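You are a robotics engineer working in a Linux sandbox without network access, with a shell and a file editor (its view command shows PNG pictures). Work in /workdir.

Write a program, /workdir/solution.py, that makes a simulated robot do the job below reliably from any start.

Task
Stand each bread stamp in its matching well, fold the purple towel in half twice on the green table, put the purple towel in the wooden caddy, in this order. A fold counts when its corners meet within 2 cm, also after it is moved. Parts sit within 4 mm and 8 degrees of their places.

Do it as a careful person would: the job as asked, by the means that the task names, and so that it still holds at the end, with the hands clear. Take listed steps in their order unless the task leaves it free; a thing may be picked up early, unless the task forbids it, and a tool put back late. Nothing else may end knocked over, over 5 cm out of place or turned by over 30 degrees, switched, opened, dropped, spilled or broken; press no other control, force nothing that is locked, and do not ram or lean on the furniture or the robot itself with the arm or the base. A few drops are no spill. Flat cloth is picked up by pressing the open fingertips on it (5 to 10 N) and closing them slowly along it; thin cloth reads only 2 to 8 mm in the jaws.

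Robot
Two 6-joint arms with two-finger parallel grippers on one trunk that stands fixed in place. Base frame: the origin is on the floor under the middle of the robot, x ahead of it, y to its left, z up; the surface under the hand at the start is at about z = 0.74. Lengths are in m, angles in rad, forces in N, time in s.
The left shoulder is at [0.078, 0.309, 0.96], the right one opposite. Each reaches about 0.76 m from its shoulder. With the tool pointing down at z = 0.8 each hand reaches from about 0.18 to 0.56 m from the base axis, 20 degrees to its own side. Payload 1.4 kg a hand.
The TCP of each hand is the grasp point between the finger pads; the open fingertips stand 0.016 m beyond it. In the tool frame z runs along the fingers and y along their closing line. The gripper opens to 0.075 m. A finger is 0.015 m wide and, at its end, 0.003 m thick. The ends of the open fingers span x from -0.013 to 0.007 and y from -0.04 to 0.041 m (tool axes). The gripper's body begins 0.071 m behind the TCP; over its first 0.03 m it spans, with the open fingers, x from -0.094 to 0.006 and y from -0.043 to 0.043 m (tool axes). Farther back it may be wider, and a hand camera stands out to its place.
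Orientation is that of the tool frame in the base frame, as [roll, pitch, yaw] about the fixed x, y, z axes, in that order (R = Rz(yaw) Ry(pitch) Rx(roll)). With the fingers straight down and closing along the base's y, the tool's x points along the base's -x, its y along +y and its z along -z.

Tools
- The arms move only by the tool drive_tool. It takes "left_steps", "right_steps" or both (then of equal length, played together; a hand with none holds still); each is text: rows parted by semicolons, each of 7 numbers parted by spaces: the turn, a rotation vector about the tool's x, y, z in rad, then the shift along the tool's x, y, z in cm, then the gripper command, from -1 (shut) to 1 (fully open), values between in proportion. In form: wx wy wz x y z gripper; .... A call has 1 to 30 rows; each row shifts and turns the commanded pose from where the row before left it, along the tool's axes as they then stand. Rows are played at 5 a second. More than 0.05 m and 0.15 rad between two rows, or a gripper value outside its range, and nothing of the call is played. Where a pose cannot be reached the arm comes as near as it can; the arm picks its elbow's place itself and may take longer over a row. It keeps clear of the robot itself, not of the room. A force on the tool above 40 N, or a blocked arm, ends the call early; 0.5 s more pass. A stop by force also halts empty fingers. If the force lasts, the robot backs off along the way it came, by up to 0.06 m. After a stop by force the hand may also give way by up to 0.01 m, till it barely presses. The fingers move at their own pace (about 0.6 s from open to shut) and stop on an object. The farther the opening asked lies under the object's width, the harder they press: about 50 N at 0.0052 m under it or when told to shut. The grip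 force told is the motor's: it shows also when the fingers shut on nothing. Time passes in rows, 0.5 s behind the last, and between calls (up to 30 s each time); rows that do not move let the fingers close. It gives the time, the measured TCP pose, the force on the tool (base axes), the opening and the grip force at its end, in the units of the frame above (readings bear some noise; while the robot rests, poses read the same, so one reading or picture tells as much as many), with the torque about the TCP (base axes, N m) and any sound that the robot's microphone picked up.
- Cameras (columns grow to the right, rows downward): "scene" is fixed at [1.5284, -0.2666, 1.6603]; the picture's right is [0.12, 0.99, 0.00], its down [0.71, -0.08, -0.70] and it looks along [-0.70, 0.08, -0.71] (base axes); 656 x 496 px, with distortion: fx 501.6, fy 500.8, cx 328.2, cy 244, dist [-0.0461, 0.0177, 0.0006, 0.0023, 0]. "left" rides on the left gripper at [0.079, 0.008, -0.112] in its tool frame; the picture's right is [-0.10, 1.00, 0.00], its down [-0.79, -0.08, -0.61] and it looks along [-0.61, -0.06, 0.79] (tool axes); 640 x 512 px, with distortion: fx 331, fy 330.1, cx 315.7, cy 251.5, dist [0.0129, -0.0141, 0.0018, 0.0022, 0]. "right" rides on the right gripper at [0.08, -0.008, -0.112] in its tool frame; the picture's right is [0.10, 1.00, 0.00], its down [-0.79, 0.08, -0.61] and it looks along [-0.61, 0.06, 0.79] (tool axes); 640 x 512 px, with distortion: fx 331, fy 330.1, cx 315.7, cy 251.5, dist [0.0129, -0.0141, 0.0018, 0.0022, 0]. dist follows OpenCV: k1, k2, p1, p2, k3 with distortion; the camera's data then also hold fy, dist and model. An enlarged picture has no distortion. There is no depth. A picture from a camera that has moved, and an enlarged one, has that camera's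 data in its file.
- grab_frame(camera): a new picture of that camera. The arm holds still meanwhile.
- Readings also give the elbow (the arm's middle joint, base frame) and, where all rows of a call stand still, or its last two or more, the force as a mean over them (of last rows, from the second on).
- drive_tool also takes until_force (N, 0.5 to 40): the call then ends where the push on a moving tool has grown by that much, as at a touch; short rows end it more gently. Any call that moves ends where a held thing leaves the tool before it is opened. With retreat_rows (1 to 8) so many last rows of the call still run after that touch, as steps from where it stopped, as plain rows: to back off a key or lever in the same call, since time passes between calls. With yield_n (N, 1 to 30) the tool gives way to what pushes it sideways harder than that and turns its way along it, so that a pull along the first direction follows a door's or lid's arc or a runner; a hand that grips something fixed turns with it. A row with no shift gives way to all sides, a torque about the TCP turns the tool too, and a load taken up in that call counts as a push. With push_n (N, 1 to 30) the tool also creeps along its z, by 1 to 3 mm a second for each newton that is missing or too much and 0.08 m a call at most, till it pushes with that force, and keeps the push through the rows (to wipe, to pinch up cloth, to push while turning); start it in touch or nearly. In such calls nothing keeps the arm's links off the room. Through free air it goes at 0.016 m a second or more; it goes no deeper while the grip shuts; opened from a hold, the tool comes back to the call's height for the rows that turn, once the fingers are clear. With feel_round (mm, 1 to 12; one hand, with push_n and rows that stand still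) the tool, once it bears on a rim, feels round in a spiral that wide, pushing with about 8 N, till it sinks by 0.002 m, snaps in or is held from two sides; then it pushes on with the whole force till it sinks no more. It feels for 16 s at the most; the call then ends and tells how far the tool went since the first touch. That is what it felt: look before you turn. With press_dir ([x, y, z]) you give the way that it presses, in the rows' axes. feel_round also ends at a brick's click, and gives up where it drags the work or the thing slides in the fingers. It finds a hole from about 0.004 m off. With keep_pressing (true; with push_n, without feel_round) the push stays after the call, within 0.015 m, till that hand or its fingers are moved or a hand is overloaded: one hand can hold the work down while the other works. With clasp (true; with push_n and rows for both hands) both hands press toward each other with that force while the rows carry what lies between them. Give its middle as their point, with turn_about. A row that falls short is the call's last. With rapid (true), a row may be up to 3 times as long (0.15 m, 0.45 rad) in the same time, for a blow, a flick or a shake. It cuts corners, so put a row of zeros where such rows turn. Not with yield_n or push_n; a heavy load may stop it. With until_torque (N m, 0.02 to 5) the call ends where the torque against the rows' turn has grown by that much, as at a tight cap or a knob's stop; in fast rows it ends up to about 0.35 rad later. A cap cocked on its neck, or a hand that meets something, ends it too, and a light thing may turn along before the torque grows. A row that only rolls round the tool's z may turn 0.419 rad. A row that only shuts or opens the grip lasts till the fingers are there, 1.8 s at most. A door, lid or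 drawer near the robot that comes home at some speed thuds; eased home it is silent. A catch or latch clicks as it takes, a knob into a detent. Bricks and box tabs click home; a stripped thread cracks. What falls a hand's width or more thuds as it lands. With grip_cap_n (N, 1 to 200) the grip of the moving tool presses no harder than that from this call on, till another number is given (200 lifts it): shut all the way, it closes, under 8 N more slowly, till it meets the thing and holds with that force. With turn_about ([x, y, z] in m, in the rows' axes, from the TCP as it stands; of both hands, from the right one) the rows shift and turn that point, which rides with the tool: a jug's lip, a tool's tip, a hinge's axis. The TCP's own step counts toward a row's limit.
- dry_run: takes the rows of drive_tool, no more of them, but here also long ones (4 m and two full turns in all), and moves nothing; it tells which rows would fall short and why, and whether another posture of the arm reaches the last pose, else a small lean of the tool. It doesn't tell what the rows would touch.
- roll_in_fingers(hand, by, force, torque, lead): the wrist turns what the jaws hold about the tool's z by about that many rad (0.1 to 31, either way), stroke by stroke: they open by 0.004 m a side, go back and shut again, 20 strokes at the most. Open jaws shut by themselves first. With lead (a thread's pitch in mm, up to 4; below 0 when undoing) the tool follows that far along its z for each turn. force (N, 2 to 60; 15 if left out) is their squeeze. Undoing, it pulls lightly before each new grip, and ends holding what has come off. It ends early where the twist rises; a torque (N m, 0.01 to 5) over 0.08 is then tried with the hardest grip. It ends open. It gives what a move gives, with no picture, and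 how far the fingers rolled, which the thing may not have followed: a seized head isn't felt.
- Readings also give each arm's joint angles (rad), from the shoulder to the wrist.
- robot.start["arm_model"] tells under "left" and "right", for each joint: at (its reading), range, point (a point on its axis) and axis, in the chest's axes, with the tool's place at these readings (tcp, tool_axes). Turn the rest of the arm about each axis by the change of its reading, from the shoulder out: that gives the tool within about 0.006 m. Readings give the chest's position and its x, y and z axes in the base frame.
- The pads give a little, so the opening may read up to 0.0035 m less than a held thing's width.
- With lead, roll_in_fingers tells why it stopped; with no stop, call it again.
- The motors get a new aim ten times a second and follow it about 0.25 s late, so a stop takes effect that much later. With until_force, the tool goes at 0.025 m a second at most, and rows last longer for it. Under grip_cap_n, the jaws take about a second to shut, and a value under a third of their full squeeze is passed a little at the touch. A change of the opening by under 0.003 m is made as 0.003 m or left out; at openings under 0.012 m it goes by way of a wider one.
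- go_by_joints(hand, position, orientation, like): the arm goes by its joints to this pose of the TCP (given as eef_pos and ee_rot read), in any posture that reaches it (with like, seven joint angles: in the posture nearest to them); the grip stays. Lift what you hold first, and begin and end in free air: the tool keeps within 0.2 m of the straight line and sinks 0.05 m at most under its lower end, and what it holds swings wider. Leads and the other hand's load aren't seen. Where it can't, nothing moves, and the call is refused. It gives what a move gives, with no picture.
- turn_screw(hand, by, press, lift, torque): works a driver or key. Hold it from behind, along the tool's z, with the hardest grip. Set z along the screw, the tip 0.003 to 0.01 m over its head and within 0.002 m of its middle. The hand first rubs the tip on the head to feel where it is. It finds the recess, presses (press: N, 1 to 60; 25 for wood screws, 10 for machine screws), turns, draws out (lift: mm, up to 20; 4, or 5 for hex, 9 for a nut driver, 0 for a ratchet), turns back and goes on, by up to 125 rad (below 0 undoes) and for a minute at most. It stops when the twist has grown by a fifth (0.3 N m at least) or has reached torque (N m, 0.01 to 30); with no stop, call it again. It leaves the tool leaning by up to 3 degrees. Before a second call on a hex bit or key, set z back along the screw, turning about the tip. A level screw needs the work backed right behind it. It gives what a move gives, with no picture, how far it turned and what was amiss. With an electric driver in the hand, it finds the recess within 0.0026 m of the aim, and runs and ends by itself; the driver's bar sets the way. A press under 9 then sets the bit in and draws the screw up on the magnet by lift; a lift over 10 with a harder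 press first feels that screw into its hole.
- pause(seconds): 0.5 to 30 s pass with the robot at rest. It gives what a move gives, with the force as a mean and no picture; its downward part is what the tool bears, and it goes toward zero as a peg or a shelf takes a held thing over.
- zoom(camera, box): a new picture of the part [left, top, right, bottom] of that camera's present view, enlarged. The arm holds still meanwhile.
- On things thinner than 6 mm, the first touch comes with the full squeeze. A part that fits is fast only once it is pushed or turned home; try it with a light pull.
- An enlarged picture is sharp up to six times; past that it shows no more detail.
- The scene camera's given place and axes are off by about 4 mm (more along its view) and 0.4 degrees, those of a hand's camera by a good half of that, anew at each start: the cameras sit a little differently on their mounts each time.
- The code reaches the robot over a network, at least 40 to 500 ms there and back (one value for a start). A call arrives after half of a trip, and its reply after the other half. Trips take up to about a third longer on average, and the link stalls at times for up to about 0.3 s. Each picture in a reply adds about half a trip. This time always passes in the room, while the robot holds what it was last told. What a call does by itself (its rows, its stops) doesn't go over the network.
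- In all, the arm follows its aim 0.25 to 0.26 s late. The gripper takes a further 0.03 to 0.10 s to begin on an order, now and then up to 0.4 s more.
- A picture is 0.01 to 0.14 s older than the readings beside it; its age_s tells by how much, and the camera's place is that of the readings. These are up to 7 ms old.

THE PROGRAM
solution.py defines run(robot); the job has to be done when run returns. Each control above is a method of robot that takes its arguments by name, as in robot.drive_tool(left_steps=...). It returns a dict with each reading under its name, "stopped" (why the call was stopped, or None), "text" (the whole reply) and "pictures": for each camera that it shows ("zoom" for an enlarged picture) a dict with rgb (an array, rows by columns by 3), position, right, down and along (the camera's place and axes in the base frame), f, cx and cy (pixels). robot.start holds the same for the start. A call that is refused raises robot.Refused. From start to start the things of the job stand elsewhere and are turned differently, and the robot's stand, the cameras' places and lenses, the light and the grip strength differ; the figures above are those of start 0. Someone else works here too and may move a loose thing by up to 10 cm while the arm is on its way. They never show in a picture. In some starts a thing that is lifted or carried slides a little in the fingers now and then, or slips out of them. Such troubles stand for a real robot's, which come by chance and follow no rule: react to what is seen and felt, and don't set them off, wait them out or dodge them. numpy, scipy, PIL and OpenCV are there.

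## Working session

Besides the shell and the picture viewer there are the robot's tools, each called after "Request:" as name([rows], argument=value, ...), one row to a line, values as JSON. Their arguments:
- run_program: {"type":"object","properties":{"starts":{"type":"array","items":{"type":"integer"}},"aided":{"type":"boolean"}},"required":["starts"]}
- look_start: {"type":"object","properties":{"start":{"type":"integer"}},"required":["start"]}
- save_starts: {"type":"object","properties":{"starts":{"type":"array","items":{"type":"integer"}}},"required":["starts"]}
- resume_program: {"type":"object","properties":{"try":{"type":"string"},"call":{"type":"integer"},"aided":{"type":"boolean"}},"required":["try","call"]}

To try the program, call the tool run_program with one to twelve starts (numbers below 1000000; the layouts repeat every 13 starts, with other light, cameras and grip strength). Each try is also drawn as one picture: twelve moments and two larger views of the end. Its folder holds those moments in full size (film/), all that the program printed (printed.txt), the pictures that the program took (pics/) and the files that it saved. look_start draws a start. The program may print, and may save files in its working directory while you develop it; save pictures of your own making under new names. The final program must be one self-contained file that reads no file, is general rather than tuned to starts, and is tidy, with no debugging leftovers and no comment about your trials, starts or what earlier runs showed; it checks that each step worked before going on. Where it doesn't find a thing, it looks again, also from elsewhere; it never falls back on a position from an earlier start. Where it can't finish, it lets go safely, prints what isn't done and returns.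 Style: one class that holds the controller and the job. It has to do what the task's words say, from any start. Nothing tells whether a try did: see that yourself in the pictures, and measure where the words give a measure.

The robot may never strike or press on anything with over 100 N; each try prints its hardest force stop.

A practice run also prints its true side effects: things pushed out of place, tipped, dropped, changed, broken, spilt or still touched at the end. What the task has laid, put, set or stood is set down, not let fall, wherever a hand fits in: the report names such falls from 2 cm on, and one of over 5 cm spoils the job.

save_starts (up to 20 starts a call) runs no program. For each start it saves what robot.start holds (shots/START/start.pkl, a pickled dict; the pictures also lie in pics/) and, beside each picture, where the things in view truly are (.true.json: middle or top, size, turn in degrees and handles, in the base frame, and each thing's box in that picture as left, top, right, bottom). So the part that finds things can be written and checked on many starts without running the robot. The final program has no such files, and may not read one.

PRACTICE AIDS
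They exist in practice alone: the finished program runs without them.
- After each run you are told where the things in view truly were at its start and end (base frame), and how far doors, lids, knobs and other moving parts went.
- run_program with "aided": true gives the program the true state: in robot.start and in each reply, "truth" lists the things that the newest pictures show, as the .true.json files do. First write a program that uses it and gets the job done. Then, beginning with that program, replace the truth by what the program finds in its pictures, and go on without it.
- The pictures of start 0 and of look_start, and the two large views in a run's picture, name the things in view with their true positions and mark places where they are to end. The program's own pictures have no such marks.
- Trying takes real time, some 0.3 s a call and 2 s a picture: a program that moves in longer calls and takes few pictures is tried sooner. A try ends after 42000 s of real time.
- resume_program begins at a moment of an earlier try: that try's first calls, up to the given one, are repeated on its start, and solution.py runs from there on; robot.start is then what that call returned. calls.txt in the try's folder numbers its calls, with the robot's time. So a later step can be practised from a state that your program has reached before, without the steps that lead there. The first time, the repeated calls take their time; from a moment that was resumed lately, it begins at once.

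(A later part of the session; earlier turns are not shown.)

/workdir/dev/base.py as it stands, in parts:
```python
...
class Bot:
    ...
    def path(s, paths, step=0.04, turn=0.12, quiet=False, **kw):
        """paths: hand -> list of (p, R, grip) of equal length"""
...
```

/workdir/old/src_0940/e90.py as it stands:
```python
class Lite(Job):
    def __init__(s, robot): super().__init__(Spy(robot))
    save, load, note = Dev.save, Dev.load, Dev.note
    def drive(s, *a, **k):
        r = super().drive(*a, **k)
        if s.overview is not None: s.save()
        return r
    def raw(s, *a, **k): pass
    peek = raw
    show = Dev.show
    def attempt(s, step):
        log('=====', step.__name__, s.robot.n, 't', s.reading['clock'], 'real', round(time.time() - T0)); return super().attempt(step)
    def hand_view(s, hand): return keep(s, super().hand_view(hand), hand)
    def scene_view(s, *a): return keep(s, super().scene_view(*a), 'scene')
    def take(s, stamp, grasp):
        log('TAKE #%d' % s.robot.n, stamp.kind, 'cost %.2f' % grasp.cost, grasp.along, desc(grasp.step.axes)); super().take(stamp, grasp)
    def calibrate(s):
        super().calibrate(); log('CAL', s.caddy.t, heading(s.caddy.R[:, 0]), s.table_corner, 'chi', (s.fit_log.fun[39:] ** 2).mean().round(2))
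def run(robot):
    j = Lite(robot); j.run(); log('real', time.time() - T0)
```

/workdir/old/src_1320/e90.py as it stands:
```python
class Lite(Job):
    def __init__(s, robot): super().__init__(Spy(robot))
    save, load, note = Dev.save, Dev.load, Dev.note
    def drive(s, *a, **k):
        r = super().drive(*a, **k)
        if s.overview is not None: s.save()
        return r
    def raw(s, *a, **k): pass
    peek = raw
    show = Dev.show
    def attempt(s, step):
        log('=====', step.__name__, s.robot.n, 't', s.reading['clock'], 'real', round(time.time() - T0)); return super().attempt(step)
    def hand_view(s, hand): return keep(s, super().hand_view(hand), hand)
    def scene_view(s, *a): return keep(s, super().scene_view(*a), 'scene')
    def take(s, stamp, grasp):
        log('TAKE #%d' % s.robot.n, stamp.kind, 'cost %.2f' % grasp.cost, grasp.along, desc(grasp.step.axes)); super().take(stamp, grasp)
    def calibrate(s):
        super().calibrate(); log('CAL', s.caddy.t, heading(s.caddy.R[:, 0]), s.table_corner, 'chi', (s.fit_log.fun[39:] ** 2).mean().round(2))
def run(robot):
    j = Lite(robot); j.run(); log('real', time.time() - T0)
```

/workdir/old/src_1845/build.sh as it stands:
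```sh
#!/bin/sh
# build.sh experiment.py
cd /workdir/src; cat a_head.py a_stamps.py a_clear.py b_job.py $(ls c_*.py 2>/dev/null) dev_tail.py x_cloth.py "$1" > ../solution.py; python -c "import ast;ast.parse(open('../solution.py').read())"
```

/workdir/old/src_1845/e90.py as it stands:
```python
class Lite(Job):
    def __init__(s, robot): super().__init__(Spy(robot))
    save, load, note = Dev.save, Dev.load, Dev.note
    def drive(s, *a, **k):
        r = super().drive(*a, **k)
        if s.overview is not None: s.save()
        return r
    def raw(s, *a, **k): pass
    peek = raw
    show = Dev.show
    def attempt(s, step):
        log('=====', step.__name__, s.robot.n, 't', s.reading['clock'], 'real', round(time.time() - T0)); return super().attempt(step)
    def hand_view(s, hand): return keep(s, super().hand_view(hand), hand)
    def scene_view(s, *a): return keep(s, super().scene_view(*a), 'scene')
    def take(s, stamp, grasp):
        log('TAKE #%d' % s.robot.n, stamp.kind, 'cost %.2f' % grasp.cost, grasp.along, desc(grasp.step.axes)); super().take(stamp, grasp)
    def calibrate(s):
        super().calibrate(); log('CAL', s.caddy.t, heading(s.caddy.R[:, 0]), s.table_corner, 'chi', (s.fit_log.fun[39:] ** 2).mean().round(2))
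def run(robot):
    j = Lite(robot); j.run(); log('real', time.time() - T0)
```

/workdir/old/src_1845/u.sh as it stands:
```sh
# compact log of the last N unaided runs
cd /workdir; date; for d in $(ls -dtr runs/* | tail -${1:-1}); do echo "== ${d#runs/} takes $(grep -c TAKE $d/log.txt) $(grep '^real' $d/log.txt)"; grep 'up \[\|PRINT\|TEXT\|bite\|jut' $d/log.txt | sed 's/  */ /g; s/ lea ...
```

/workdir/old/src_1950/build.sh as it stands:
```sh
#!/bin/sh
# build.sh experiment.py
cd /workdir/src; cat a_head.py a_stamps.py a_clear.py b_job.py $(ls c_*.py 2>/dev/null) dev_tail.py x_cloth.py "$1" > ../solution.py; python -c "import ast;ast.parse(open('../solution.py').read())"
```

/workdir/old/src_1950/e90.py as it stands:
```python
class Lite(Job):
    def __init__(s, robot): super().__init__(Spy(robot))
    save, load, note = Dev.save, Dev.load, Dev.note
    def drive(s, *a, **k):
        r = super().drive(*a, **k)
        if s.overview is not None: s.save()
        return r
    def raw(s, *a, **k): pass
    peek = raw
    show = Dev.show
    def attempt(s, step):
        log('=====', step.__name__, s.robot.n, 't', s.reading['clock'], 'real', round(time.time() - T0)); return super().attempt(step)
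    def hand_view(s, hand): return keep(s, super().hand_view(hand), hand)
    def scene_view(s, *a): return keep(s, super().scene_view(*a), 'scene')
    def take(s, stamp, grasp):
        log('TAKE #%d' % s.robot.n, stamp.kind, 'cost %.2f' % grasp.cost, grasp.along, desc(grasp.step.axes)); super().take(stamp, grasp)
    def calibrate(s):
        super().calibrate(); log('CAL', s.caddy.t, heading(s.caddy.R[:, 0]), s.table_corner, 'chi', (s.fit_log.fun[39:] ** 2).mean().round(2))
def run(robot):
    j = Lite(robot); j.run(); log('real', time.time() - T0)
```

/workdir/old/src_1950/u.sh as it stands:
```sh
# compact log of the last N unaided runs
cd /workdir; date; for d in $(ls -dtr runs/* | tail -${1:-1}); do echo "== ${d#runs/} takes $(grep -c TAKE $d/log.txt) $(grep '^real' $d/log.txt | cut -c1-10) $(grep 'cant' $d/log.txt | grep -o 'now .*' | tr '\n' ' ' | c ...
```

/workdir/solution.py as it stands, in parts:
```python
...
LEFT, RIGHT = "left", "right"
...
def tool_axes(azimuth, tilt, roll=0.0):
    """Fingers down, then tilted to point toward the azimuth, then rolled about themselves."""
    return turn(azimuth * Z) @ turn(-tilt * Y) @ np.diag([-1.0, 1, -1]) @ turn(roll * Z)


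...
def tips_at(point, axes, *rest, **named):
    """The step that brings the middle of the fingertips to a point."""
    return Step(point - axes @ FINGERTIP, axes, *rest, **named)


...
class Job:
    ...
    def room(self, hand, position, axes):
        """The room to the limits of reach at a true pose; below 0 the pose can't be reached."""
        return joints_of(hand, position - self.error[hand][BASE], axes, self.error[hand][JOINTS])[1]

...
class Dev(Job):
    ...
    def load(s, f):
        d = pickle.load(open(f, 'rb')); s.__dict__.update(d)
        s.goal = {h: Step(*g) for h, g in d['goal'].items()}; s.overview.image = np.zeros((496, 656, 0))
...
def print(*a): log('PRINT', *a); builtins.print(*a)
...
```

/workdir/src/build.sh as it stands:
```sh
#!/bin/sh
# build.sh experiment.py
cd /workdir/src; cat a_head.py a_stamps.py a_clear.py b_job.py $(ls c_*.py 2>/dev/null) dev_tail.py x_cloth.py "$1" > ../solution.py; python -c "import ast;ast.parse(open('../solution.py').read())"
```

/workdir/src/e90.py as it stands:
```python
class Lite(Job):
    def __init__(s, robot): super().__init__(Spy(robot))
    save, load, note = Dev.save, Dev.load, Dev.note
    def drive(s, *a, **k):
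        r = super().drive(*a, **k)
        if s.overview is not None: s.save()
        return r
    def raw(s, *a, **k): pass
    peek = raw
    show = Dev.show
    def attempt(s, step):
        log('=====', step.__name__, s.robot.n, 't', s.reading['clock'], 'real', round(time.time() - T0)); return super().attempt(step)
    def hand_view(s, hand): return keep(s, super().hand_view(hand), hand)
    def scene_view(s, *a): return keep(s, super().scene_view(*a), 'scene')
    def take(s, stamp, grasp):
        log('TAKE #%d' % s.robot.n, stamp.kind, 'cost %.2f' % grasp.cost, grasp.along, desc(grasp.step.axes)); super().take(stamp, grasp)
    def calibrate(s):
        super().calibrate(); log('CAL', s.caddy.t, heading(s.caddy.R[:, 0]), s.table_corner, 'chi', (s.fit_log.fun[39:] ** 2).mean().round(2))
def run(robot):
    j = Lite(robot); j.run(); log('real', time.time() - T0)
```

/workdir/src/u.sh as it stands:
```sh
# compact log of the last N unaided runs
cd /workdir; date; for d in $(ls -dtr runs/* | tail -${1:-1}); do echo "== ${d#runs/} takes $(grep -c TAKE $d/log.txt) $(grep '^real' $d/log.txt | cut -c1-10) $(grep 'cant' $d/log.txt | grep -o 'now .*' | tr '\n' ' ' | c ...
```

Request:
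run_program(starts=[1060,1061,1062,1063,1064,1065], aided=true)

```text
start 1060: the program ran to its end; ended at 441 s after 222 calls; force stops 0; side effects: none; picture: runs/205_start1060/film.png
truly, at the start (base frame, m): wooden caddy middle [0.471, 0.199, 0.755], turned 89.0 degrees; smallest bread stamp middle [0.487, 0.4, 0.796], turned 90.0 degrees; small bread stamp middle [0.663, 0.519, 0.755], turned -4.0 degrees; medium bread stamp middle [0.356, 0.4, 0.796], turned 90.0 degrees; large bread stamp middle [0.426, 0.4, 0.796], turned 90.0 degrees; largest bread stamp middle [0.554, 0.4, 0.796], turned 90.0 degrees; purple towel middle [0.444, -0.341, 0.739], its own corners [[0.546, -0.075, 0.741], [0.242, -0.151, 0.726], [0.344, -0.547, 0.679], [0.651, -0.525, 0.741]], 98% lying open; green table top [0.67, 0.07, 0.74], turned 90.0 degrees; wooden caddy top [0.47, 0.163, 0.748], turned 89.0 degrees; stamp board middle [0.49, 0.4, 0.745], turned 90.0 degrees
truly, at the end (base frame, m): wooden caddy middle [0.471, 0.199, 0.755], turned 89.0 degrees; smallest bread stamp middle [0.82, 0.294, 0.754], turned 26.0 degrees; small bread stamp middle [0.542, 0.299, 0.794], turned -142.0 degrees; medium bread stamp middle [0.491, 0.299, 0.794], turned 80.0 degrees; large bread stamp middle [0.434, 0.301, 0.794], turned 43.0 degrees; largest bread stamp middle [0.369, 0.301, 0.794], turned 53.0 degrees; purple towel middle [0.444, -0.341, 0.739], its own corners [[0.546, -0.075, 0.741], [0.242, -0.151, 0.726], [0.344, -0.547, 0.679], [0.651, -0.525, 0.741]], 98% lying open; green table top [0.67, 0.07, 0.74], turned 90.0 degrees; wooden caddy top [0.47, 0.163, 0.748], turned 89.0 degrees; stamp board middle [0.49, 0.4, 0.745], turned 90.0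 degrees
truly, parts that move: iron heat dial turns from 0 (shut) to 270 (open) degrees: 0 at the start, 0 to 0 on the way, 0 at the end
Looking again: let go for practice.
Looking again: let go for practice.
Looking again: let go for practice.
Looking again: the small stamp did not stay as it was set.
Stopped: not every stamp stands in its well.
Looking again: there is no way to take the smallest stamp.
Looking again: there is no way to take the smallest stamp.
Looking again: there is no way to take the smallest stamp.
Looking again: there is no way to take the smallest stamp.
Stopped: not every stamp stands in its well.
Looking again: there is no way to take the smallest stamp.
Looking again: there is no way to take the smallest stamp.
Looking again: there is no way to take the smallest stamp.
Looking again: there is no way to take the smallest stamp.
Stopped: not every stamp stands in its well.

start 1061: the program ran to its end; ended at 354 s after 166 calls; force stops 0; side effects: none; picture: runs/205_start1061/film.png
truly, at the start (base frame, m): wooden caddy middle [0.47, 0.19, 0.755], turned 90.0 degrees; smallest bread stamp middle [0.512, 0.374, 0.796], turned 83.0 degrees; small bread stamp middle [0.646, 0.4, 0.796], turned 55.0 degrees; medium bread stamp middle [0.35, 0.445, 0.796], turned -168.0 degrees; large bread stamp middle [0.456, 0.434, 0.796], turned 77.0 degrees; largest bread stamp middle [0.564, 0.435, 0.796], turned 93.0 degrees; purple towel middle [0.44, -0.336, 0.739], its own corners [[0.599, -0.099, 0.741], [0.282, -0.105, 0.742], [0.288, -0.546, 0.711], [0.603, -0.549, 0.717]], 99% lying open; green table top [0.67, 0.07, 0.74], turned 90.0 degrees; wooden caddy top [0.47, 0.154, 0.748], turned 90.0 degrees; stamp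 board middle [0.498, 0.409, 0.745], turned 88.0 degrees
truly, at the end (base frame, m): wooden caddy middle [0.47, 0.19, 0.755], turned 90.0 degrees; smallest bread stamp middle [0.585, 0.291, 0.794], turned -98.0 degrees; small bread stamp middle [0.54, 0.29, 0.794], turned 65.0 degrees; medium bread stamp middle [0.489, 0.291, 0.794], turned 129.0 degrees; large bread stamp middle [0.432, 0.291, 0.794], turned 38.0 degrees; largest bread stamp middle [0.367, 0.29, 0.794], turned 123.0 degrees; purple towel middle [0.44, -0.336, 0.739], its own corners [[0.599, -0.099, 0.741], [0.282, -0.105, 0.742], [0.288, -0.546, 0.711], [0.603, -0.549, 0.717]], 99% lying open; green table top [0.67, 0.07, 0.74], turned 90.0 degrees; wooden caddy top [0.47, 0.154, 0.748], turned 90.0 degrees; stamp board middle [0.498, 0.409, 0.745], turned 88.0 degrees
truly, parts that move: iron heat dial turns from 0 (shut) to 270 (open) degrees: 0 at the start, 0 to 0 on the way, 0 at the end
Looking again: let go for practice.
Looking again: the smallest stamp is not where it was.
Looking again: let go for practice.
Stopped: not every stamp stands in its well.

start 1062: the program ran to its end; ended at 344 s after 156 calls; force stops 0; side effects: none; picture: runs/205_start1062/film.png
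truly, at the start (base frame, m): wooden caddy middle [0.52, 0.19, 0.755], turned 90.0 degrees; smallest bread stamp middle [0.471, 0.505, 0.754], turned -179.0 degrees; small bread stamp middle [0.665, 0.386, 0.796], turned -93.0 degrees; medium bread stamp middle [0.406, 0.4, 0.796], turned 90.0 degrees; large bread stamp middle [0.482, 0.37, 0.796], turned 176.0 degrees; largest bread stamp middle [0.574, 0.397, 0.796], turned -87.0 degrees; purple towel middle [0.511, -0.349, 0.738], its own corners [[0.709, -0.145, 0.741], [0.396, -0.094, 0.742], [0.321, -0.546, 0.73], [0.633, -0.539, 0.675]], 96% lying open; green table top [0.72, 0.07, 0.74], turned 90.0 degrees; wooden caddy top [0.52, 0.154, 0.748], turned 90.0 degrees; stamp board middle [0.54, 0.4, 0.745], turned 90.0 degrees; creased white napkin middle [0.179, 0.951, 0.86], its own corners [[0.333, 0.813, 0.86], [0.336, 1.075, 0.86], [0.033, 1.083, 0.86], [0.03, 0.821, 0.86]], 100% lying open
truly, at the end (base frame, m): wooden caddy middle [0.52, 0.19, 0.755], turned 90.0 degrees; smallest bread stamp middle [0.636, 0.291, 0.794], turned -9.0 degrees; small bread stamp middle [0.59, 0.29, 0.794], turned -103.0 degrees; medium bread stamp middle [0.538, 0.291, 0.794], turned 51.0 degrees; large bread stamp middle [0.48, 0.291, 0.794], turned 157.0 degrees; largest bread stamp middle [0.416, 0.292, 0.794], turned -124.0 degrees; purple towel middle [0.511, -0.349, 0.738], its own corners [[0.709, -0.145, 0.741], [0.396, -0.094, 0.742], [0.321, -0.546, 0.73], [0.633, -0.539, 0.675]], 96% lying open; green table top [0.72, 0.07, 0.74], turned 90.0 degrees; wooden caddy top [0.52, 0.154, 0.748], turned 90.0 degrees; stamp board middle [0.54, 0.4, 0.745], turned 90.0 degrees
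Looking again: let go for practice.
Looking again: let go for practice.

start 1063: the program ran to its end; ended at 335 s after 164 calls; force stops 0; side effects: none; picture: runs/205_start1063/film.png
truly, at the start (base frame, m): wooden caddy middle [0.52, 0.19, 0.755], turned 90.0 degrees; smallest bread stamp middle [0.746, 0.449, 0.754], turned -86.0 degrees; small bread stamp middle [0.683, 0.369, 0.796], turned -169.0 degrees; medium bread stamp middle [0.367, 0.536, 0.757], turned -117.0 degrees; large bread stamp middle [0.476, 0.4, 0.796], turned 90.0 degrees; largest bread stamp middle [0.589, 0.459, 0.792], turned 58.0 degrees; purple towel middle [0.505, -0.321, 0.74], its own corners [[0.63, -0.064, 0.741], [0.316, -0.112, 0.742], [0.384, -0.554, 0.713], [0.697, -0.521, 0.741]], 100% lying open; green table top [0.72, 0.07, 0.74], turned 90.0 degrees; wooden caddy top [0.52, 0.154, 0.748], turned 90.0 degrees; stamp board middle [0.54, 0.4, 0.745], turned 90.0 degrees; creased white napkin middle [0.178, 0.951, 0.86], its own corners [[0.332, 0.813, 0.86], [0.335, 1.075, 0.86], [0.032, 1.083, 0.86], [0.029, 0.821, 0.86]], 100% lying open
truly, at the end (base frame, m): wooden caddy middle [0.52, 0.19, 0.755], turned 90.0 degrees; smallest bread stamp middle [0.636, 0.291, 0.794], turned -132.0 degrees; small bread stamp middle [0.59, 0.291, 0.794], turned -150.0 degrees; medium bread stamp middle [0.539, 0.291, 0.794], turned -64.0 degrees; large bread stamp middle [0.481, 0.292, 0.794], turned 70.0 degrees; largest bread stamp middle [0.416, 0.291, 0.794], turned 41.0 degrees; purple towel middle [0.505, -0.321, 0.74], its own corners [[0.63, -0.064, 0.741], [0.316, -0.112, 0.742], [0.384, -0.554, 0.713], [0.697, -0.521, 0.741]], 100%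 lying open; green table top [0.72, 0.07, 0.74], turned 90.0 degrees; wooden caddy top [0.52, 0.154, 0.748], turned 90.0 degrees; stamp board middle [0.535, 0.399, 0.745], turned 90.0 degrees
truly, parts that move: iron heat dial turns from 0 (shut) to 270 (open) degrees: 0 at the start, 0 to 0 on the way, 0 at the end
Looking again: let go for practice.
Looking again: let go for practice.
Looking again: let go for practice.
Stopped: not every stamp stands in its well.

start 1064: the program ran to its end; ended at 451 s after 202 calls; force stops 0; side effects: none; picture: runs/205_start1064/film.png
truly, at the start (base frame, m): wooden caddy middle [0.52, 0.19, 0.755], turned 90.0 degrees; smallest bread stamp middle [0.531, 0.396, 0.796], turned 90.0 degrees; small bread stamp middle [0.66, 0.511, 0.756], turned -175.0 degrees; medium bread stamp middle [0.385, 0.414, 0.796], turned -115.0 degrees; large bread stamp middle [0.47, 0.396, 0.796], turned 90.0 degrees; largest bread stamp middle [0.593, 0.375, 0.796], turned -87.0 degrees; purple towel middle [0.48, -0.318, 0.74], its own corners [[0.659, -0.096, 0.741], [0.343, -0.072, 0.742], [0.307, -0.532, 0.741], [0.622, -0.553, 0.73]], 100% lying open; green table top [0.72, 0.07, 0.74], turned 90.0 degrees; wooden caddy top [0.52, 0.154, 0.748], turned 90.0 degrees; stamp board middle [0.534, 0.396, 0.745], turned 90.0 degrees
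truly, at the end (base frame, m): wooden caddy middle [0.522, 0.19, 0.755], turned 90.0 degrees; smallest bread stamp middle [0.638, 0.291, 0.794], turned 122.0 degrees; small bread stamp middle [0.592, 0.291, 0.794], turned 8.0 degrees; medium bread stamp middle [0.541, 0.291, 0.794], turned -150.0 degrees; large bread stamp middle [0.482, 0.291, 0.794], turned 49.0 degrees; largest bread stamp middle [0.418, 0.291, 0.794], turned -156.0 degrees; purple towel middle [0.48, -0.318, 0.74], its own corners [[0.659, -0.096, 0.741], [0.343, -0.072, 0.742], [0.307, -0.532, 0.741], [0.622, -0.553, 0.73]], 100% lying open; green table top [0.72, 0.07, 0.74], turned 90.0 degrees; wooden caddy top [0.522, 0.154, 0.748], turned 90.0 degrees; stamp board middle [0.534, 0.396, 0.745], turned 90.0 degrees
truly, parts that move: iron heat dial turns from 0 (shut) to 270 (open) degrees: 0 at the start, 0 to 0 on the way, 0 at the end
Looking again: let go for practice.
Looking again: the medium stamp sits badly in the hand.
Looking again: let go for practice.
Looking again: the small stamp did not stay as it was set.
Stopped: not every stamp stands in its well.

start 1065: the program ran to its end; ended at 342 s after 151 calls; force stops 0; side effects: none; picture: runs/205_start1065/film.png
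truly, at the start (base frame, m): wooden caddy middle [0.47, 0.14, 0.755], turned 90.0 degrees; smallest bread stamp middle [0.495, 0.346, 0.796], turned 87.0 degrees; small bread stamp middle [0.657, 0.445, 0.755], turned -15.0 degrees; medium bread stamp middle [0.348, 0.49, 0.757], turned 4.0 degrees; large bread stamp middle [0.435, 0.384, 0.796], turned 110.0 degrees; largest bread stamp middle [0.57, 0.37, 0.796], turned 2.0 degrees; purple towel middle [0.466, -0.408, 0.737], its own corners [[0.58, -0.149, 0.741], [0.269, -0.211, 0.742], [0.357, -0.593, 0.663], [0.666, -0.597, 0.728]], 94% lying open; green table top [0.67, 0.02, 0.74], turned 90.0 degrees; wooden caddy top [0.47, 0.104, 0.748], turned 90.0 degrees; stamp board middle [0.498, 0.346, 0.745], turned 87.0 degrees
truly, at the end (base frame, m): wooden caddy middle [0.47, 0.141, 0.755], turned 90.0 degrees; smallest bread stamp middle [0.587, 0.241, 0.794], turned 77.0 degrees; small bread stamp middle [0.541, 0.242, 0.794], turned -138.0 degrees; medium bread stamp middle [0.489, 0.241, 0.794], turned 109.0 degrees; large bread stamp middle [0.431, 0.242, 0.794], turned 70.0 degrees; largest bread stamp middle [0.367, 0.242, 0.794], turned -76.0 degrees; purple towel middle [0.466, -0.408, 0.737], its own corners [[0.58, -0.149, 0.741], [0.269, -0.211, 0.742], [0.357, -0.593, 0.663], [0.666, -0.597, 0.728]], 94% lying open; green table top [0.67, 0.02, 0.74], turned 90.0 degrees; wooden caddy top [0.47, 0.105, 0.748], turned 90.0 degrees; stamp board middle [0.498, 0.346, 0.745], turned 87.0 degrees
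Looking again: let go for practice.
Looking again: let go for practice.
```

```bash
cd /workdir; for d in $(ls -dtr runs/* | tail -6); do echo == $d; grep "DROP\|PRINT\|RESULT\|^real" $d/log.txt | grep -v "for practice" | cut -c1-130; done
```

```text
== runs/205_start1063
DROP #61 0 [-0.104  0.099  0.127]
DROP #91 4 [-0.157  0.367  0.05 ]
DROP #107 4 [-0.035  0.305  0.075]
PRINT Stopped: not every stamp stands in its well.
RESULT True
real 1065.260219335556
== runs/205_start1062
DROP #78 0 [-0.104  0.102  0.077]
DROP #80 0 [0.008 0.275 0.038]
DROP #109 4 [-0.074  0.291  0.038]
RESULT True
real 1071.5439109802246
== runs/205_start1061
DROP #34 4 [0.105 0.121 0.053]
PRINT Looking again: the smallest stamp is not where it was.
DROP #75 2 [0.019 0.103 0.049]
DROP #77 2 [0.036 0.286 0.055]
PRINT Stopped: not every stamp stands in its well.
RESULT True
real 1086.0666592121124
== runs/205_start1065
DROP #66 0 [-0.107  0.1    0.058]
DROP #83 2 [-0.003  0.126  0.051]
DROP #85 2 [0.007 0.324 0.031]
RESULT True
real 1074.783804655075
== runs/205_start1064
DROP #50 2 [-0.011  0.135  0.116]
DROP #52 2 [-0.021  0.263  0.111]
PRINT Looking again: the medium stamp sits badly in the hand.
DROP #93 1 [-0.046  0.156  0.051]
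PRINT Looking again: the small stamp did not stay as it was set.
PRINT Stopped: not every stamp stands in its well.
RESULT True
real 1317.97217130661
== runs/205_start1060
DROP #33 4 [0.112 0.099 0.063]
DROP #64 1 [-0.04   0.132  0.051]
DROP #93 1 [-0.032  0.144  0.043]
PRINT Looking again: the small stamp did not stay as it was set.
PRINT Stopped: not every stamp stands in its well.
PRINT Looking again: there is no way to take the smallest stamp.
PRINT Looking again: there is no way to take the smallest stamp.
PRINT Looking again: there is no way to take the smallest stamp.
PRINT Looking again: there is no way to take the smallest stamp.
PRINT Stopped: not every stamp stands in its well.
PRINT Looking again: there is no way to take the smallest stamp.
PRINT Looking again: there is no way to take the smallest stamp.
PRINT Looking again: there is no way to take the smallest stamp.
PRINT Looking again: there is no way to take the smallest stamp.
PRINT Stopped: not every stamp stands in its well.
RESULT False
real 1337.3150877952576
```

```bash
cd /workdir; grep "DROP\|FOUND 4\|TAKE" runs/205_start1060/log.txt | head -20 | cut -c1-130; cat > dev/g2.py <<'E'
import sys, pickle, glob
sys.path.insert(0, '/workdir')
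from solution import *
class R: start = dict(left_eef_pos=[0.27,0.44,0.95], left_ee_rot=[3.13,0,3.14], right_eef_pos=[0.27,-0.44,0.95], right_ee_rot=[3.13,0,3.14], left_width=0.075); Refused = Exception
j = Job(R); j.note = lambda **k: None
fs = sorted(glob.glob('/workdir/runs/205_start1060/*_state.pkl'))
for f in fs[::-1]:
    Dev.load(j, f)
    if 4 in j.stamps: break
st = j.stamps[4]; print(f, st.t, st.R[:, 2])
# farthest reach of the fingertips at table height, straight ahead
for x in np.arange(0.74, 0.86, 0.01):
    ok = [round(t, 2) for t in np.arange(0, 1.5, 0.05) if j.room(LEFT, *tips_at(np.array([x, 0.294, 0.745]), tool_axes(0, t))[:2]) > 0.0]
    print(round(x, 2), ok[:1], ok[-1:])
E
python dev/g2.py
```

```text
FOUND 4 [0.016 0.2   0.056] err [ 0. -0. -0.] tilt 0 0 score 0.82
TAKE #25 4 cost 0.01 0.066 az -31 tilt 19
DROP #33 4 [0.112 0.099 0.063]
FOUND 4 [0.35  0.095 0.014] err [ 1.  0. -0.] tilt 92 91 score 1.97
TAKE #41 2 cost 0.01 0.066 az 10 tilt 19
TAKE #55 1 cost 0.01 0.066 az 38 tilt 19
DROP #64 1 [-0.04   0.132  0.051]
FOUND 4 [0.35  0.095 0.014] err [ 1.  0. -0.] tilt 92 91 score 2.04
TAKE #84 1 cost 0.01 0.066 az 46 tilt 19
DROP #93 1 [-0.032  0.144  0.043]
FOUND 4 [0.35  0.095 0.014] err [ 1.  1. -0.] tilt 92 91 score 2.13
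TAKE #105 1 cost 0.01 0.066 az 35 tilt 18
TAKE #119 0 cost 0.01 0.066 az -54 tilt 19
TAKE #133 3 cost 3.24 0.066 az 58 tilt 49
FOUND 4 [0.35  0.095 0.014] err [ 1.  0. -0.] tilt 92 91 score 2.1
TAKE #152 3 cost 1.53 0.052 az 115 tilt -29
TAKE #165 3 cost 0.01 0.066 az 82 tilt 19
FOUND 4 [0.35  0.095 0.014] err [ 1.  1. -0.] tilt 92 91 score 2.08
FOUND 4 [0.35  0.095 0.014] err [ 1.  1. -0.] tilt 92 91 score 2.13
FOUND 4 [0.35  0.095 0.014] err [ 1.  1. -0.] tilt 92 91 score 2.08Traceback (most recent call last):
  File "/workdir/dev/g2.py", line 3, in <module>
    from solution import *
  File "/workdir/solution.py", line 1909, in <module>
    RNG = np.random.default_rng(start_no()); DROPS = sorted(RNG.choice(7, 3, replace=False)); N = [0]
                                ~~~~~~~~^^
  File "/workdir/solution.py", line 1777, in start_no
    def start_no(): return int(os.getcwd().split('start')[-1].split('_')[0])
                           ~~~^^^^^^^^^^^^^^^^^^^^^^^^^^^^^^^^^^^^^^^^^^^^^^
ValueError: invalid literal for int() with base 10: '/workdir'
```

```bash
cd /workdir; sh src/build.sh e90.py; python dev/g2.py
```

```text
/workdir/runs/205_start1060/222_state.pkl [0.8418 0.2534 0.7551] [-0.4455  0.8949 -0.0267]
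0.74 [np.float64(0.75)] [np.float64(1.45)]
0.75 [np.float64(0.8)] [np.float64(1.45)]
0.76 [np.float64(0.85)] [np.float64(1.45)]
0.77 [np.float64(0.9)] [np.float64(1.45)]
0.78 [np.float64(0.95)] [np.float64(1.45)]
0.79 [np.float64(1.0)] [np.float64(1.45)]
0.8 [np.float64(1.1)] [np.float64(1.45)]
0.81 [np.float64(1.15)] [np.float64(1.45)]
0.82 [np.float64(1.25)] [np.float64(1.45)]
0.83 [] []
0.84 [] []
0.85 [] []
```

Request:
run_program(starts=[1067,1068,1069,1070,1071,1072])

```text
start 1067: the program ran to its end; ended at 515 s after 245 calls; force stops 0; side effects: none; picture: runs/206_start1067/film.png
truly, at the start (base frame, m): wooden caddy middle [0.47, 0.19, 0.755], turned 90.0 degrees; smallest bread stamp middle [0.485, 0.365, 0.796], turned 10.0 degrees; small bread stamp middle [0.645, 0.518, 0.755], turned 162.0 degrees; medium bread stamp middle [0.356, 0.4, 0.796], turned 90.0 degrees; large bread stamp middle [0.46, 0.422, 0.796], turned 12.0 degrees; largest bread stamp middle [0.56, 0.421, 0.796], turned -45.0 degrees; purple towel middle [0.445, -0.283, 0.741], its own corners [[0.595, -0.04, 0.741], [0.278, -0.057, 0.742], [0.301, -0.518, 0.741], [0.618, -0.5, 0.741]], 100% lying open; green table top [0.67, 0.07, 0.74], turned 90.0 degrees; wooden caddy top [0.47, 0.154, 0.748], turned 90.0 degrees; stamp board middle [0.49, 0.4, 0.745], turned 90.0 degrees; iron middle [0.43, 0.95, 0.935], turned 90.0 degrees; creased white napkin middle [0.129, 0.951, 0.86], its own corners [[0.283, 0.813, 0.86], [0.286, 1.075, 0.86], [-0.017, 1.083, 0.86], [-0.02, 0.821, 0.86]], 100% lying open
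truly, at the end (base frame, m): wooden caddy middle [0.47, 0.19, 0.755], turned 90.0 degrees; smallest bread stamp middle [0.586, 0.291, 0.794], turned 40.0 degrees; small bread stamp middle [0.539, 0.291, 0.794], turned -137.0 degrees; medium bread stamp middle [0.489, 0.29, 0.794], turned 70.0 degrees; large bread stamp middle [0.431, 0.292, 0.794], turned -17.0 degrees; largest bread stamp middle [0.367, 0.291, 0.794], turned -5.0 degrees; purple towel middle [0.457, 0.15, 0.752], its own corners [[0.357, 0.068, 0.749], [0.358, 0.061, 0.751], [0.349, 0.071, 0.752], [0.353, 0.066, 0.753]], 27% lying open; green table top [0.67, 0.07, 0.74], turned 90.0 degrees; wooden caddy top [0.47, 0.154, 0.748], turned 90.0 degrees; stamp board middle [0.49, 0.4, 0.745], turned 90.0 degrees
truly, parts that move: iron heat dial turns from 0 (shut) to 270 (open) degrees: 0 at the start, 0 to 0 on the way, 0 at the end; noodle machine crank turns from 0 (shut) to 360 (open) degrees: -0 at the start, -0 to -0 on the way, -0 at the end
Looking again: the small stamp did not stay as it was set.
Done.

start 1068: the program ran to its end; ended at 456 s after 213 calls; force stops 0; side effects: none; picture: runs/206_start1068/film.png
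truly, at the start (base frame, m): wooden caddy middle [0.47, 0.19, 0.755], turned 90.0 degrees; smallest bread stamp middle [0.493, 0.373, 0.796], turned -91.0 degrees; small bread stamp middle [0.628, 0.4, 0.796], turned 91.0 degrees; medium bread stamp middle [0.335, 0.413, 0.796], turned -56.0 degrees; large bread stamp middle [0.475, 0.545, 0.759], turned 2.0 degrees; largest bread stamp middle [0.557, 0.398, 0.796], turned 91.0 degrees; purple towel middle [0.407, -0.353, 0.736], its own corners [[0.596, -0.142, 0.741], [0.281, -0.104, 0.742], [0.254, -0.528, 0.69], [0.536, -0.535, 0.675]], 93% lying open; green table top [0.67, 0.07, 0.74], turned 90.0 degrees; wooden caddy top [0.47, 0.154, 0.748], turned 90.0 degrees; stamp board middle [0.493, 0.396, 0.745], turned 91.0 degrees
truly, at the end (base frame, m): wooden caddy middle [0.47, 0.19, 0.755], turned 90.0 degrees; smallest bread stamp middle [0.587, 0.29, 0.794], turned -81.0 degrees; small bread stamp middle [0.541, 0.291, 0.794], turned 91.0 degrees; medium bread stamp middle [0.488, 0.291, 0.794], turned -105.0 degrees; large bread stamp middle [0.431, 0.29, 0.794], turned -146.0 degrees; largest bread stamp middle [0.367, 0.291, 0.794], turned 32.0 degrees; purple towel middle [0.466, 0.15, 0.752], its own corners [[0.36, 0.072, 0.749], [0.36, 0.066, 0.751], [0.358, 0.074, 0.752], [0.362, 0.069, 0.754]], 26% lying open; green table top [0.67, 0.07, 0.74], turned 90.0 degrees; wooden caddy top [0.47, 0.154, 0.748], turned 90.0 degrees; stamp board middle [0.493, 0.396, 0.745], turned 91.0 degrees
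truly, parts that move: iron heat dial turns from 0 (shut) to 270 (open) degrees: 0 at the start, 0 to 0 on the way, 0 at the end; noodle machine crank turns from 0 (shut) to 360 (open) degrees: -0 at the start, -0 to -0 on the way, -0 at the end
Done.

start 1069: the program ran to its end; ended at 421 s after 189 calls; force stops 0; side effects: none; picture: runs/206_start1069/film.png
truly, at the start (base frame, m): wooden caddy middle [0.52, 0.24, 0.755], turned 90.0 degrees; smallest bread stamp middle [0.529, 0.481, 0.796], turned -83.0 degrees; small bread stamp middle [0.684, 0.419, 0.796], turned -176.0 degrees; medium bread stamp middle [0.406, 0.456, 0.796], turned 90.0 degrees; large bread stamp middle [0.476, 0.455, 0.796], turned 90.0 degrees; largest bread stamp middle [0.604, 0.455, 0.796], turned 90.0 degrees; purple towel middle [0.464, -0.297, 0.737], its own corners [[0.656, -0.088, 0.741], [0.342, -0.045, 0.742], [0.288, -0.501, 0.713], [0.589, -0.495, 0.679]], 95% lying open; green table top [0.72, 0.12, 0.74], turned 90.0 degrees; wooden caddy top [0.52, 0.204, 0.748], turned 90.0 degrees; stamp board middle [0.54, 0.455, 0.745], turned 90.0 degrees
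truly, at the end (base frame, m): wooden caddy middle [0.52, 0.24, 0.755], turned 90.0 degrees; smallest bread stamp middle [0.636, 0.341, 0.794], turned -92.0 degrees; small bread stamp middle [0.59, 0.341, 0.794], turned -167.0 degrees; medium bread stamp middle [0.539, 0.342, 0.794], turned 102.0 degrees; large bread stamp middle [0.48, 0.342, 0.794], turned 70.0 degrees; largest bread stamp middle [0.417, 0.341, 0.794], turned 32.0 degrees; purple towel middle [0.517, 0.199, 0.752], its own corners [[0.413, 0.121, 0.749], [0.411, 0.116, 0.751], [0.411, 0.121, 0.752], [0.414, 0.116, 0.755]], 26% lying open; green table top [0.72, 0.12, 0.74], turned 90.0 degrees; wooden caddy top [0.52, 0.204, 0.748], turned 90.0 degrees; stamp board middle [0.54, 0.455, 0.745], turned 90.0 degrees
truly, parts that move: noodle machine crank turns from 0 (shut) to 360 (open) degrees: -0 at the start, -0 to -0 on the way, -0 at the end
Done.

start 1070: the program ran to its end; ended at 360 s after 186 calls; force stops 0; side effects: none; picture: runs/206_start1070/film.png
truly, at the start (base frame, m): wooden caddy middle [0.47, 0.19, 0.755], turned 90.0 degrees; smallest bread stamp middle [0.479, 0.393, 0.796], turned 92.0 degrees; small bread stamp middle [0.612, 0.428, 0.796], turned 101.0 degrees; medium bread stamp middle [0.341, 0.416, 0.796], turned -164.0 degrees; large bread stamp middle [0.418, 0.391, 0.796], turned 92.0 degrees; largest bread stamp middle [0.546, 0.395, 0.796], turned 92.0 degrees; purple towel middle [0.457, -0.304, 0.741], its own corners [[0.643, -0.087, 0.741], [0.329, -0.055, 0.742], [0.278, -0.513, 0.741], [0.593, -0.545, 0.74]], 100% lying open; green table top [0.67, 0.07, 0.74], turned 90.0 degrees; wooden caddy top [0.47, 0.154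, 0.748], turned 90.0 degrees; stamp board middle [0.482, 0.393, 0.745], turned 92.0 degrees; iron middle [0.43, 0.95, 0.935], turned 90.0 degrees; creased white napkin middle [0.128, 0.951, 0.86], its own corners [[0.282, 0.813, 0.86], [0.285, 1.075, 0.86], [-0.018, 1.083, 0.86], [-0.021, 0.821, 0.86]], 100% lying open
truly, at the end (base frame, m): wooden caddy middle [0.47, 0.19, 0.755], turned 90.0 degrees; smallest bread stamp middle [0.587, 0.291, 0.794], turned 112.0 degrees; small bread stamp middle [0.54, 0.292, 0.794], turned 51.0 degrees; medium bread stamp middle [0.489, 0.291, 0.794], turned 156.0 degrees; large bread stamp middle [0.431, 0.291, 0.794], turned 72.0 degrees; largest bread stamp middle [0.366, 0.292, 0.794], turned 51.0 degrees; purple towel middle [0.463, 0.154, 0.752], its own corners [[0.361, 0.075, 0.749], [0.363, 0.068, 0.751], [0.35, 0.081, 0.752], [0.354, 0.076, 0.753]], 28% lying open; green table top [0.67, 0.07, 0.74], turned 90.0 degrees; wooden caddy top [0.47, 0.154, 0.748], turned 90.0 degrees; stamp board middle [0.482, 0.393, 0.745], turned 92.0 degrees
truly, parts that move: noodle machine crank turns from 0 (shut) to 360 (open) degrees: -0 at the start, -0 to -0 on the way, -0 at the end
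Done.

start 1071: the program ran to its end; ended at 515 s after 231 calls; force stops 0; side effects: none; picture: runs/206_start1071/film.png
truly, at the start (base frame, m): wooden caddy middle [0.52, 0.24, 0.755], turned 90.0 degrees; smallest bread stamp middle [0.541, 0.426, 0.796], turned -157.0 degrees; small bread stamp middle [0.774, 0.491, 0.755], turned -108.0 degrees; medium bread stamp middle [0.382, 0.438, 0.796], turned 47.0 degrees; large bread stamp middle [0.475, 0.438, 0.796], turned -77.0 degrees; largest bread stamp middle [0.6, 0.453, 0.796], turned 92.0 degrees; purple towel middle [0.512, -0.275, 0.74], its own corners [[0.678, -0.043, 0.741], [0.361, -0.037, 0.742], [0.351, -0.497, 0.734], [0.667, -0.501, 0.73]], 100% lying open; green table top [0.72, 0.12, 0.74], turned 90.0 degrees; wooden caddy top [0.52, 0.204, 0.748], turned 90.0 degrees; stamp board middle [0.536, 0.451, 0.745], turned 92.0 degrees
truly, at the end (base frame, m): wooden caddy middle [0.52, 0.24, 0.755], turned 90.0 degrees; smallest bread stamp middle [0.637, 0.341, 0.794], turned -127.0 degrees; small bread stamp middle [0.59, 0.342, 0.794], turned 28.0 degrees; medium bread stamp middle [0.539, 0.341, 0.794], turned 57.0 degrees; large bread stamp middle [0.481, 0.34, 0.794], turned -77.0 degrees; largest bread stamp middle [0.416, 0.341, 0.794], turned 23.0 degrees; purple towel middle [0.518, 0.196, 0.752], its own corners [[0.411, 0.119, 0.749], [0.41, 0.112, 0.751], [0.413, 0.12, 0.752], [0.417, 0.113, 0.755]], 27% lying open; green table top [0.72, 0.12, 0.74], turned 90.0 degrees; wooden caddy top [0.52, 0.204, 0.748], turned 90.0 degrees; stamp board middle [0.536, 0.451, 0.745], turned 92.0 degrees
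truly, parts that move: iron heat dial turns from 0 (shut) to 270 (open) degrees: 0 at the start, 0 to 0 on the way, 0 at the end; noodle machine crank turns from 0 (shut) to 360 (open) degrees: -0 at the start, -0 to -0 on the way, -0 at the end
Looking again: the small stamp did not stay as it was set.
Done.

start 1072: the program ran to its end; ended at 430 s after 216 calls; force stops 0; side effects: none; picture: runs/206_start1072/film.png
truly, at the start (base frame, m): wooden caddy middle [0.47, 0.14, 0.755], turned 90.0 degrees; smallest bread stamp middle [0.487, 0.35, 0.796], turned 90.0 degrees; small bread stamp middle [0.73, 0.277, 0.756], turned -111.0 degrees; medium bread stamp middle [0.34, 0.487, 0.757], turned -13.0 degrees; large bread stamp middle [0.426, 0.35, 0.796], turned 90.0 degrees; largest bread stamp middle [0.586, 0.412, 0.791], turned -72.0 degrees; purple towel middle [0.465, -0.375, 0.74], its own corners [[0.679, -0.186, 0.741], [0.371, -0.11, 0.742], [0.259, -0.558, 0.741], [0.566, -0.596, 0.693]], 100% lying open; green table top [0.67, 0.02, 0.74], turned 90.0 degrees; wooden caddy top [0.47, 0.104, 0.748], turned 90.0 degrees; stamp board middle [0.49, 0.35, 0.745], turned 90.0 degrees
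truly, at the end (base frame, m): wooden caddy middle [0.47, 0.14, 0.755], turned 90.0 degrees; smallest bread stamp middle [0.586, 0.241, 0.794], turned 20.0 degrees; small bread stamp middle [0.54, 0.241, 0.794], turned 133.0 degrees; medium bread stamp middle [0.489, 0.24, 0.794], turned -111.0 degrees; large bread stamp middle [0.431, 0.242, 0.794], turned 60.0 degrees; largest bread stamp middle [0.367, 0.242, 0.794], turned -73.0 degrees; purple towel middle [0.461, 0.109, 0.754], its own corners [[0.356, 0.034, 0.749], [0.357, 0.028, 0.75], [0.348, 0.035, 0.751], [0.349, 0.038, 0.753]], 26% lying open; green table top [0.67, 0.02, 0.74], turned 90.0 degrees; wooden caddy top [0.47, 0.104, 0.748], turned 90.0 degrees; stamp board middle [0.49, 0.35, 0.745], turned 90.0 degrees
truly, parts that move: iron heat dial turns from 0 (shut) to 270 (open) degrees: 0 at the start, 0 to 0 on the way, 0 at the end; noodle machine crank turns from 0 (shut) to 360 (open) degrees: -0 at the start, -0 to -0 on the way, -0 at the end
Done.
```

```bash
cd /workdir; sh src/u.sh 6 | grep -v "up \[" | cut -c1-130
```

```text
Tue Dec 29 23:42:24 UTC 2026
== 206_start1070 takes 5 real 1803. now [-0.0008 -0.014 ] 
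#145 bite 0.0166 aside 0.0731 drawn -0.014 w 0.0025
#181 length 0.2304 breadth 0.1621 angle -0.0205 jut [-0.0127 -0.0124]
== 206_start1069 takes 5 real 2007. now [ 0.0005 -0.0184] 
#149 bite 0.0166 aside 0.07 drawn -0.0 w 0.0024
#184 length 0.227 breadth 0.164 angle -0.0785 jut [-0.0136 0.0024]
== 206_start1072 takes 6 real 2121. now [ 0.0007 -0.0129] 
#168 bite 0.0208 aside 0.0727 drawn 0.0 w 0.0024
 TEXT 196 stopped in row 4 (left hand): the held thing left the tool
#205 length 0.2389 breadth 0.1627 angle 0.0321 jut [ 0.0056 -0.0014]
#211 length 0.2434 breadth 0.1641 angle 0.0309 jut [ 0.0055 -0.0038]
== 206_start1068 takes 6 real 2159. now [-0.0028 -0.0208] 
#160 bite 0.0153 aside 0.0738 drawn 0.0 w 0.0025
#208 length 0.2292 breadth 0.1623 angle 0.0187 jut [-0.016 -0.0085]
== 206_start1071 takes 8 real 2294. now [-0.0053 -0.0199] 
#190 bite 0.0146 aside 0.0717 drawn -0.0 w 0.0025
#226 length 0.2286 breadth 0.1613 angle 0.0041 jut [-0.0194 -0.0069]
== 206_start1067 takes 8 real 2403. now [ 0.     -0.0169] 
#193 bite 0.0168 aside 0.0737 drawn -0.002 w 0.0027
#240 length 0.2244 breadth 0.1594 angle -0.0895 jut [-0.005 -0.0035]
```

```bash
cd /workdir; sed -n '/===== fold_across/,/===== stand_stamps/p' runs/206_start1070/log.txt | grep -v routes | cut -c1-170; sed -n '/===== stow/,/===== stand_stamps/p' runs/206_start1072/log.txt | grep -v routes | tail -12 | cut -c1-170; ls runs/206_start1070/*.view | tail -18 | xargs -n1 basename | tr '\n' ' '
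```

```text
===== fold_across 122 t 224.1 real 925
  note #125 rough [ 0.3808 -0.4618  0.74  ] side [ 0.2868 -0.4259  0.74  ] hem [ 0.3601 -0.4538  0.74  ] edge [ 0.3601 -0.5292  0.74  ]
  note #125 length 0.465 breadth 0.1567 angle -0.0442 short 0.0929 aside 0.0093
  note #125 slide [ 0.  0. -1.] jaws [1. 0. 0.] shift [-0.0042 -0.0937  0.    ] angle -0.0442
  note #128 lack 0.0016
  note #129 lack -0.0019
  note #134 rough [ 0.377  -0.5555  0.74  ] side [ 0.286  -0.5159  0.74  ] hem [ 0.3582 -0.5455  0.74  ] edge [ 0.3582 -0.5289  0.74  ]
  note #134 length 0.465 breadth 0.1558 angle -0.0047 short 0.0009 aside 0.0056
  note #138 rough [ 0.377  -0.5555  0.74  ] side [ 0.286  -0.5159  0.74  ] hem [ 0.3581 -0.5455  0.74  ] edge [ 0.3581 -0.529   0.74  ]
0.27 #140 r t 254.6 [ 0.3528 -0.5142  0.7495] err [ 1.8 -2.4 -2.8] [-0.9  0.1  0.4] dq [  4.   7. -11.  -8.  11.   2.] F [1.2, -0.2, -0.3] w 0.072 0.3
  note #145 bite 0.0166 aside 0.0731 tail [ 0.2931 -0.0841  0.74  ] drawn -0.014 w 0.0025
  note #146 miss [0.0029 0.001  0.0172] w 0.0025
===== stow_towel 149 t 271.9 real 1222
  note #150 length 0.2454 breadth 0.1728 miss [-0.0333 -0.1422  0.    ] angle 1.7462
  note #150 slide [ 0.  0. -1.] jaws [0.4646 0.8855 0.    ] shift [0.0333 0.1422 0.    ] angle 1.8062
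  note #156 length 0.2321 breadth 0.1637 miss [ 0.0044 -0.0185  0.    ] angle -0.1412
  note #159 rough [ 0.3061 -0.0943  0.74  ] side [ 0.3588 -0.1806  0.74  ] hem [ 0.3078 -0.1323  0.74  ] edge [ 0.2719 -0.1323  0.74  ]
  note #159 length 0.2319 breadth 0.1638 angle -0.1417 short 0.0534 aside 0.035
  note #159 slide [ 0.2955  0.     -0.9553] jaws [0. 1. 0.] shift [-0.0468  0.0172  0.    ] angle -0.1417
  note #162 lack 0.0112
  note #163 lack 0.0024
  note #164 lack 0.0006
  note #169 rough [ 0.258  -0.0643  0.74  ] side [ 0.303  -0.1531  0.74  ] hem [ 0.2533 -0.1007  0.74  ] edge [ 0.2717 -0.1007  0.74  ]
  note #169 length 0.2297 breadth 0.1624 angle -0.0548 short -0.001 aside 0.005
  note #170 caddy_share 0.943 moved [0.0001 0.0001 0.    ] shift [0 0] score 0.9103000164031982
0.27 #172 l t 319.3 [ 0.2884 -0.0936  0.7509] err [-2.2 -0.1 -0.5] [-0.1  1.4 -0.1] dq [ -3.  -5.  -3.  18. -23.   9.] F [-1.3, 0.9, -0.6] w 0.072 0.8
  note #181 length 0.2304 breadth 0.1621 miss [-0.0085  0.0001  0.    ] angle -0.0205 jut [-0.0127 -0.0124]
===== stand_stamps 181 t 343.9 real 1751
  note #185 lack 0.0142
  note #186 lack 0.0013
  note #187 lack -0.0006
  note #192 rough [ 0.2571 -0.1181  0.74  ] side [ 0.3003 -0.2093  0.74  ] hem [ 0.2536 -0.1559  0.74  ] edge [ 0.2711 -0.1559  0.74  ]
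  note #192 length 0.2273 breadth 0.1607 angle -0.0356 short 0.0 aside 0.0089
  note #193 caddy_share 0.9791 moved [ 0.0002 -0.0001  0.    ] shift [0 0] score 0.8554999828338623
0.27 #195 l t 372.2 [ 0.287  -0.1477  0.7505] err [-3.9  1.1 -0.4] [-0.   1.5 -0. ] dq [ -1.  -8.   2.  18. -23.  13.] F [-0.8, -0.7, -3.1] w 0.0721 1.0
  TEXT 196 stopped in row 4 (left hand): the held thing left the tool; the commanded pose is now the measured one
  note #205 length 0.2389 breadth 0.1627 miss [-0.0216  0.0095 -0.    ] angle 0.0321 jut [ 0.0056 -0.0014]
  note #205 slide [ 0.  0. -1.] jaws [0.4646 0.8855 0.    ] shift [ 0.0216 -0.0095  0.    ] angle 0.0353
  note #211 length 0.2434 breadth 0.1641 miss [-0.0193  0.0064 -0.    ] angle 0.0309 jut [ 0.0055 -0.0038]
===== stand_stamps 211 t 412.1 real 2072
123_scene.view 125_right.view 132_scene.view 134_right.view 136_right.view 138_right.view 145_right.view 149_scene.view 150_scene.view 156_scene.view 157_scene.view 159_left.view 167_scene.view 169_left.view 170_scene.view 181_scene.view 183_scene.view 185_left.view 
```

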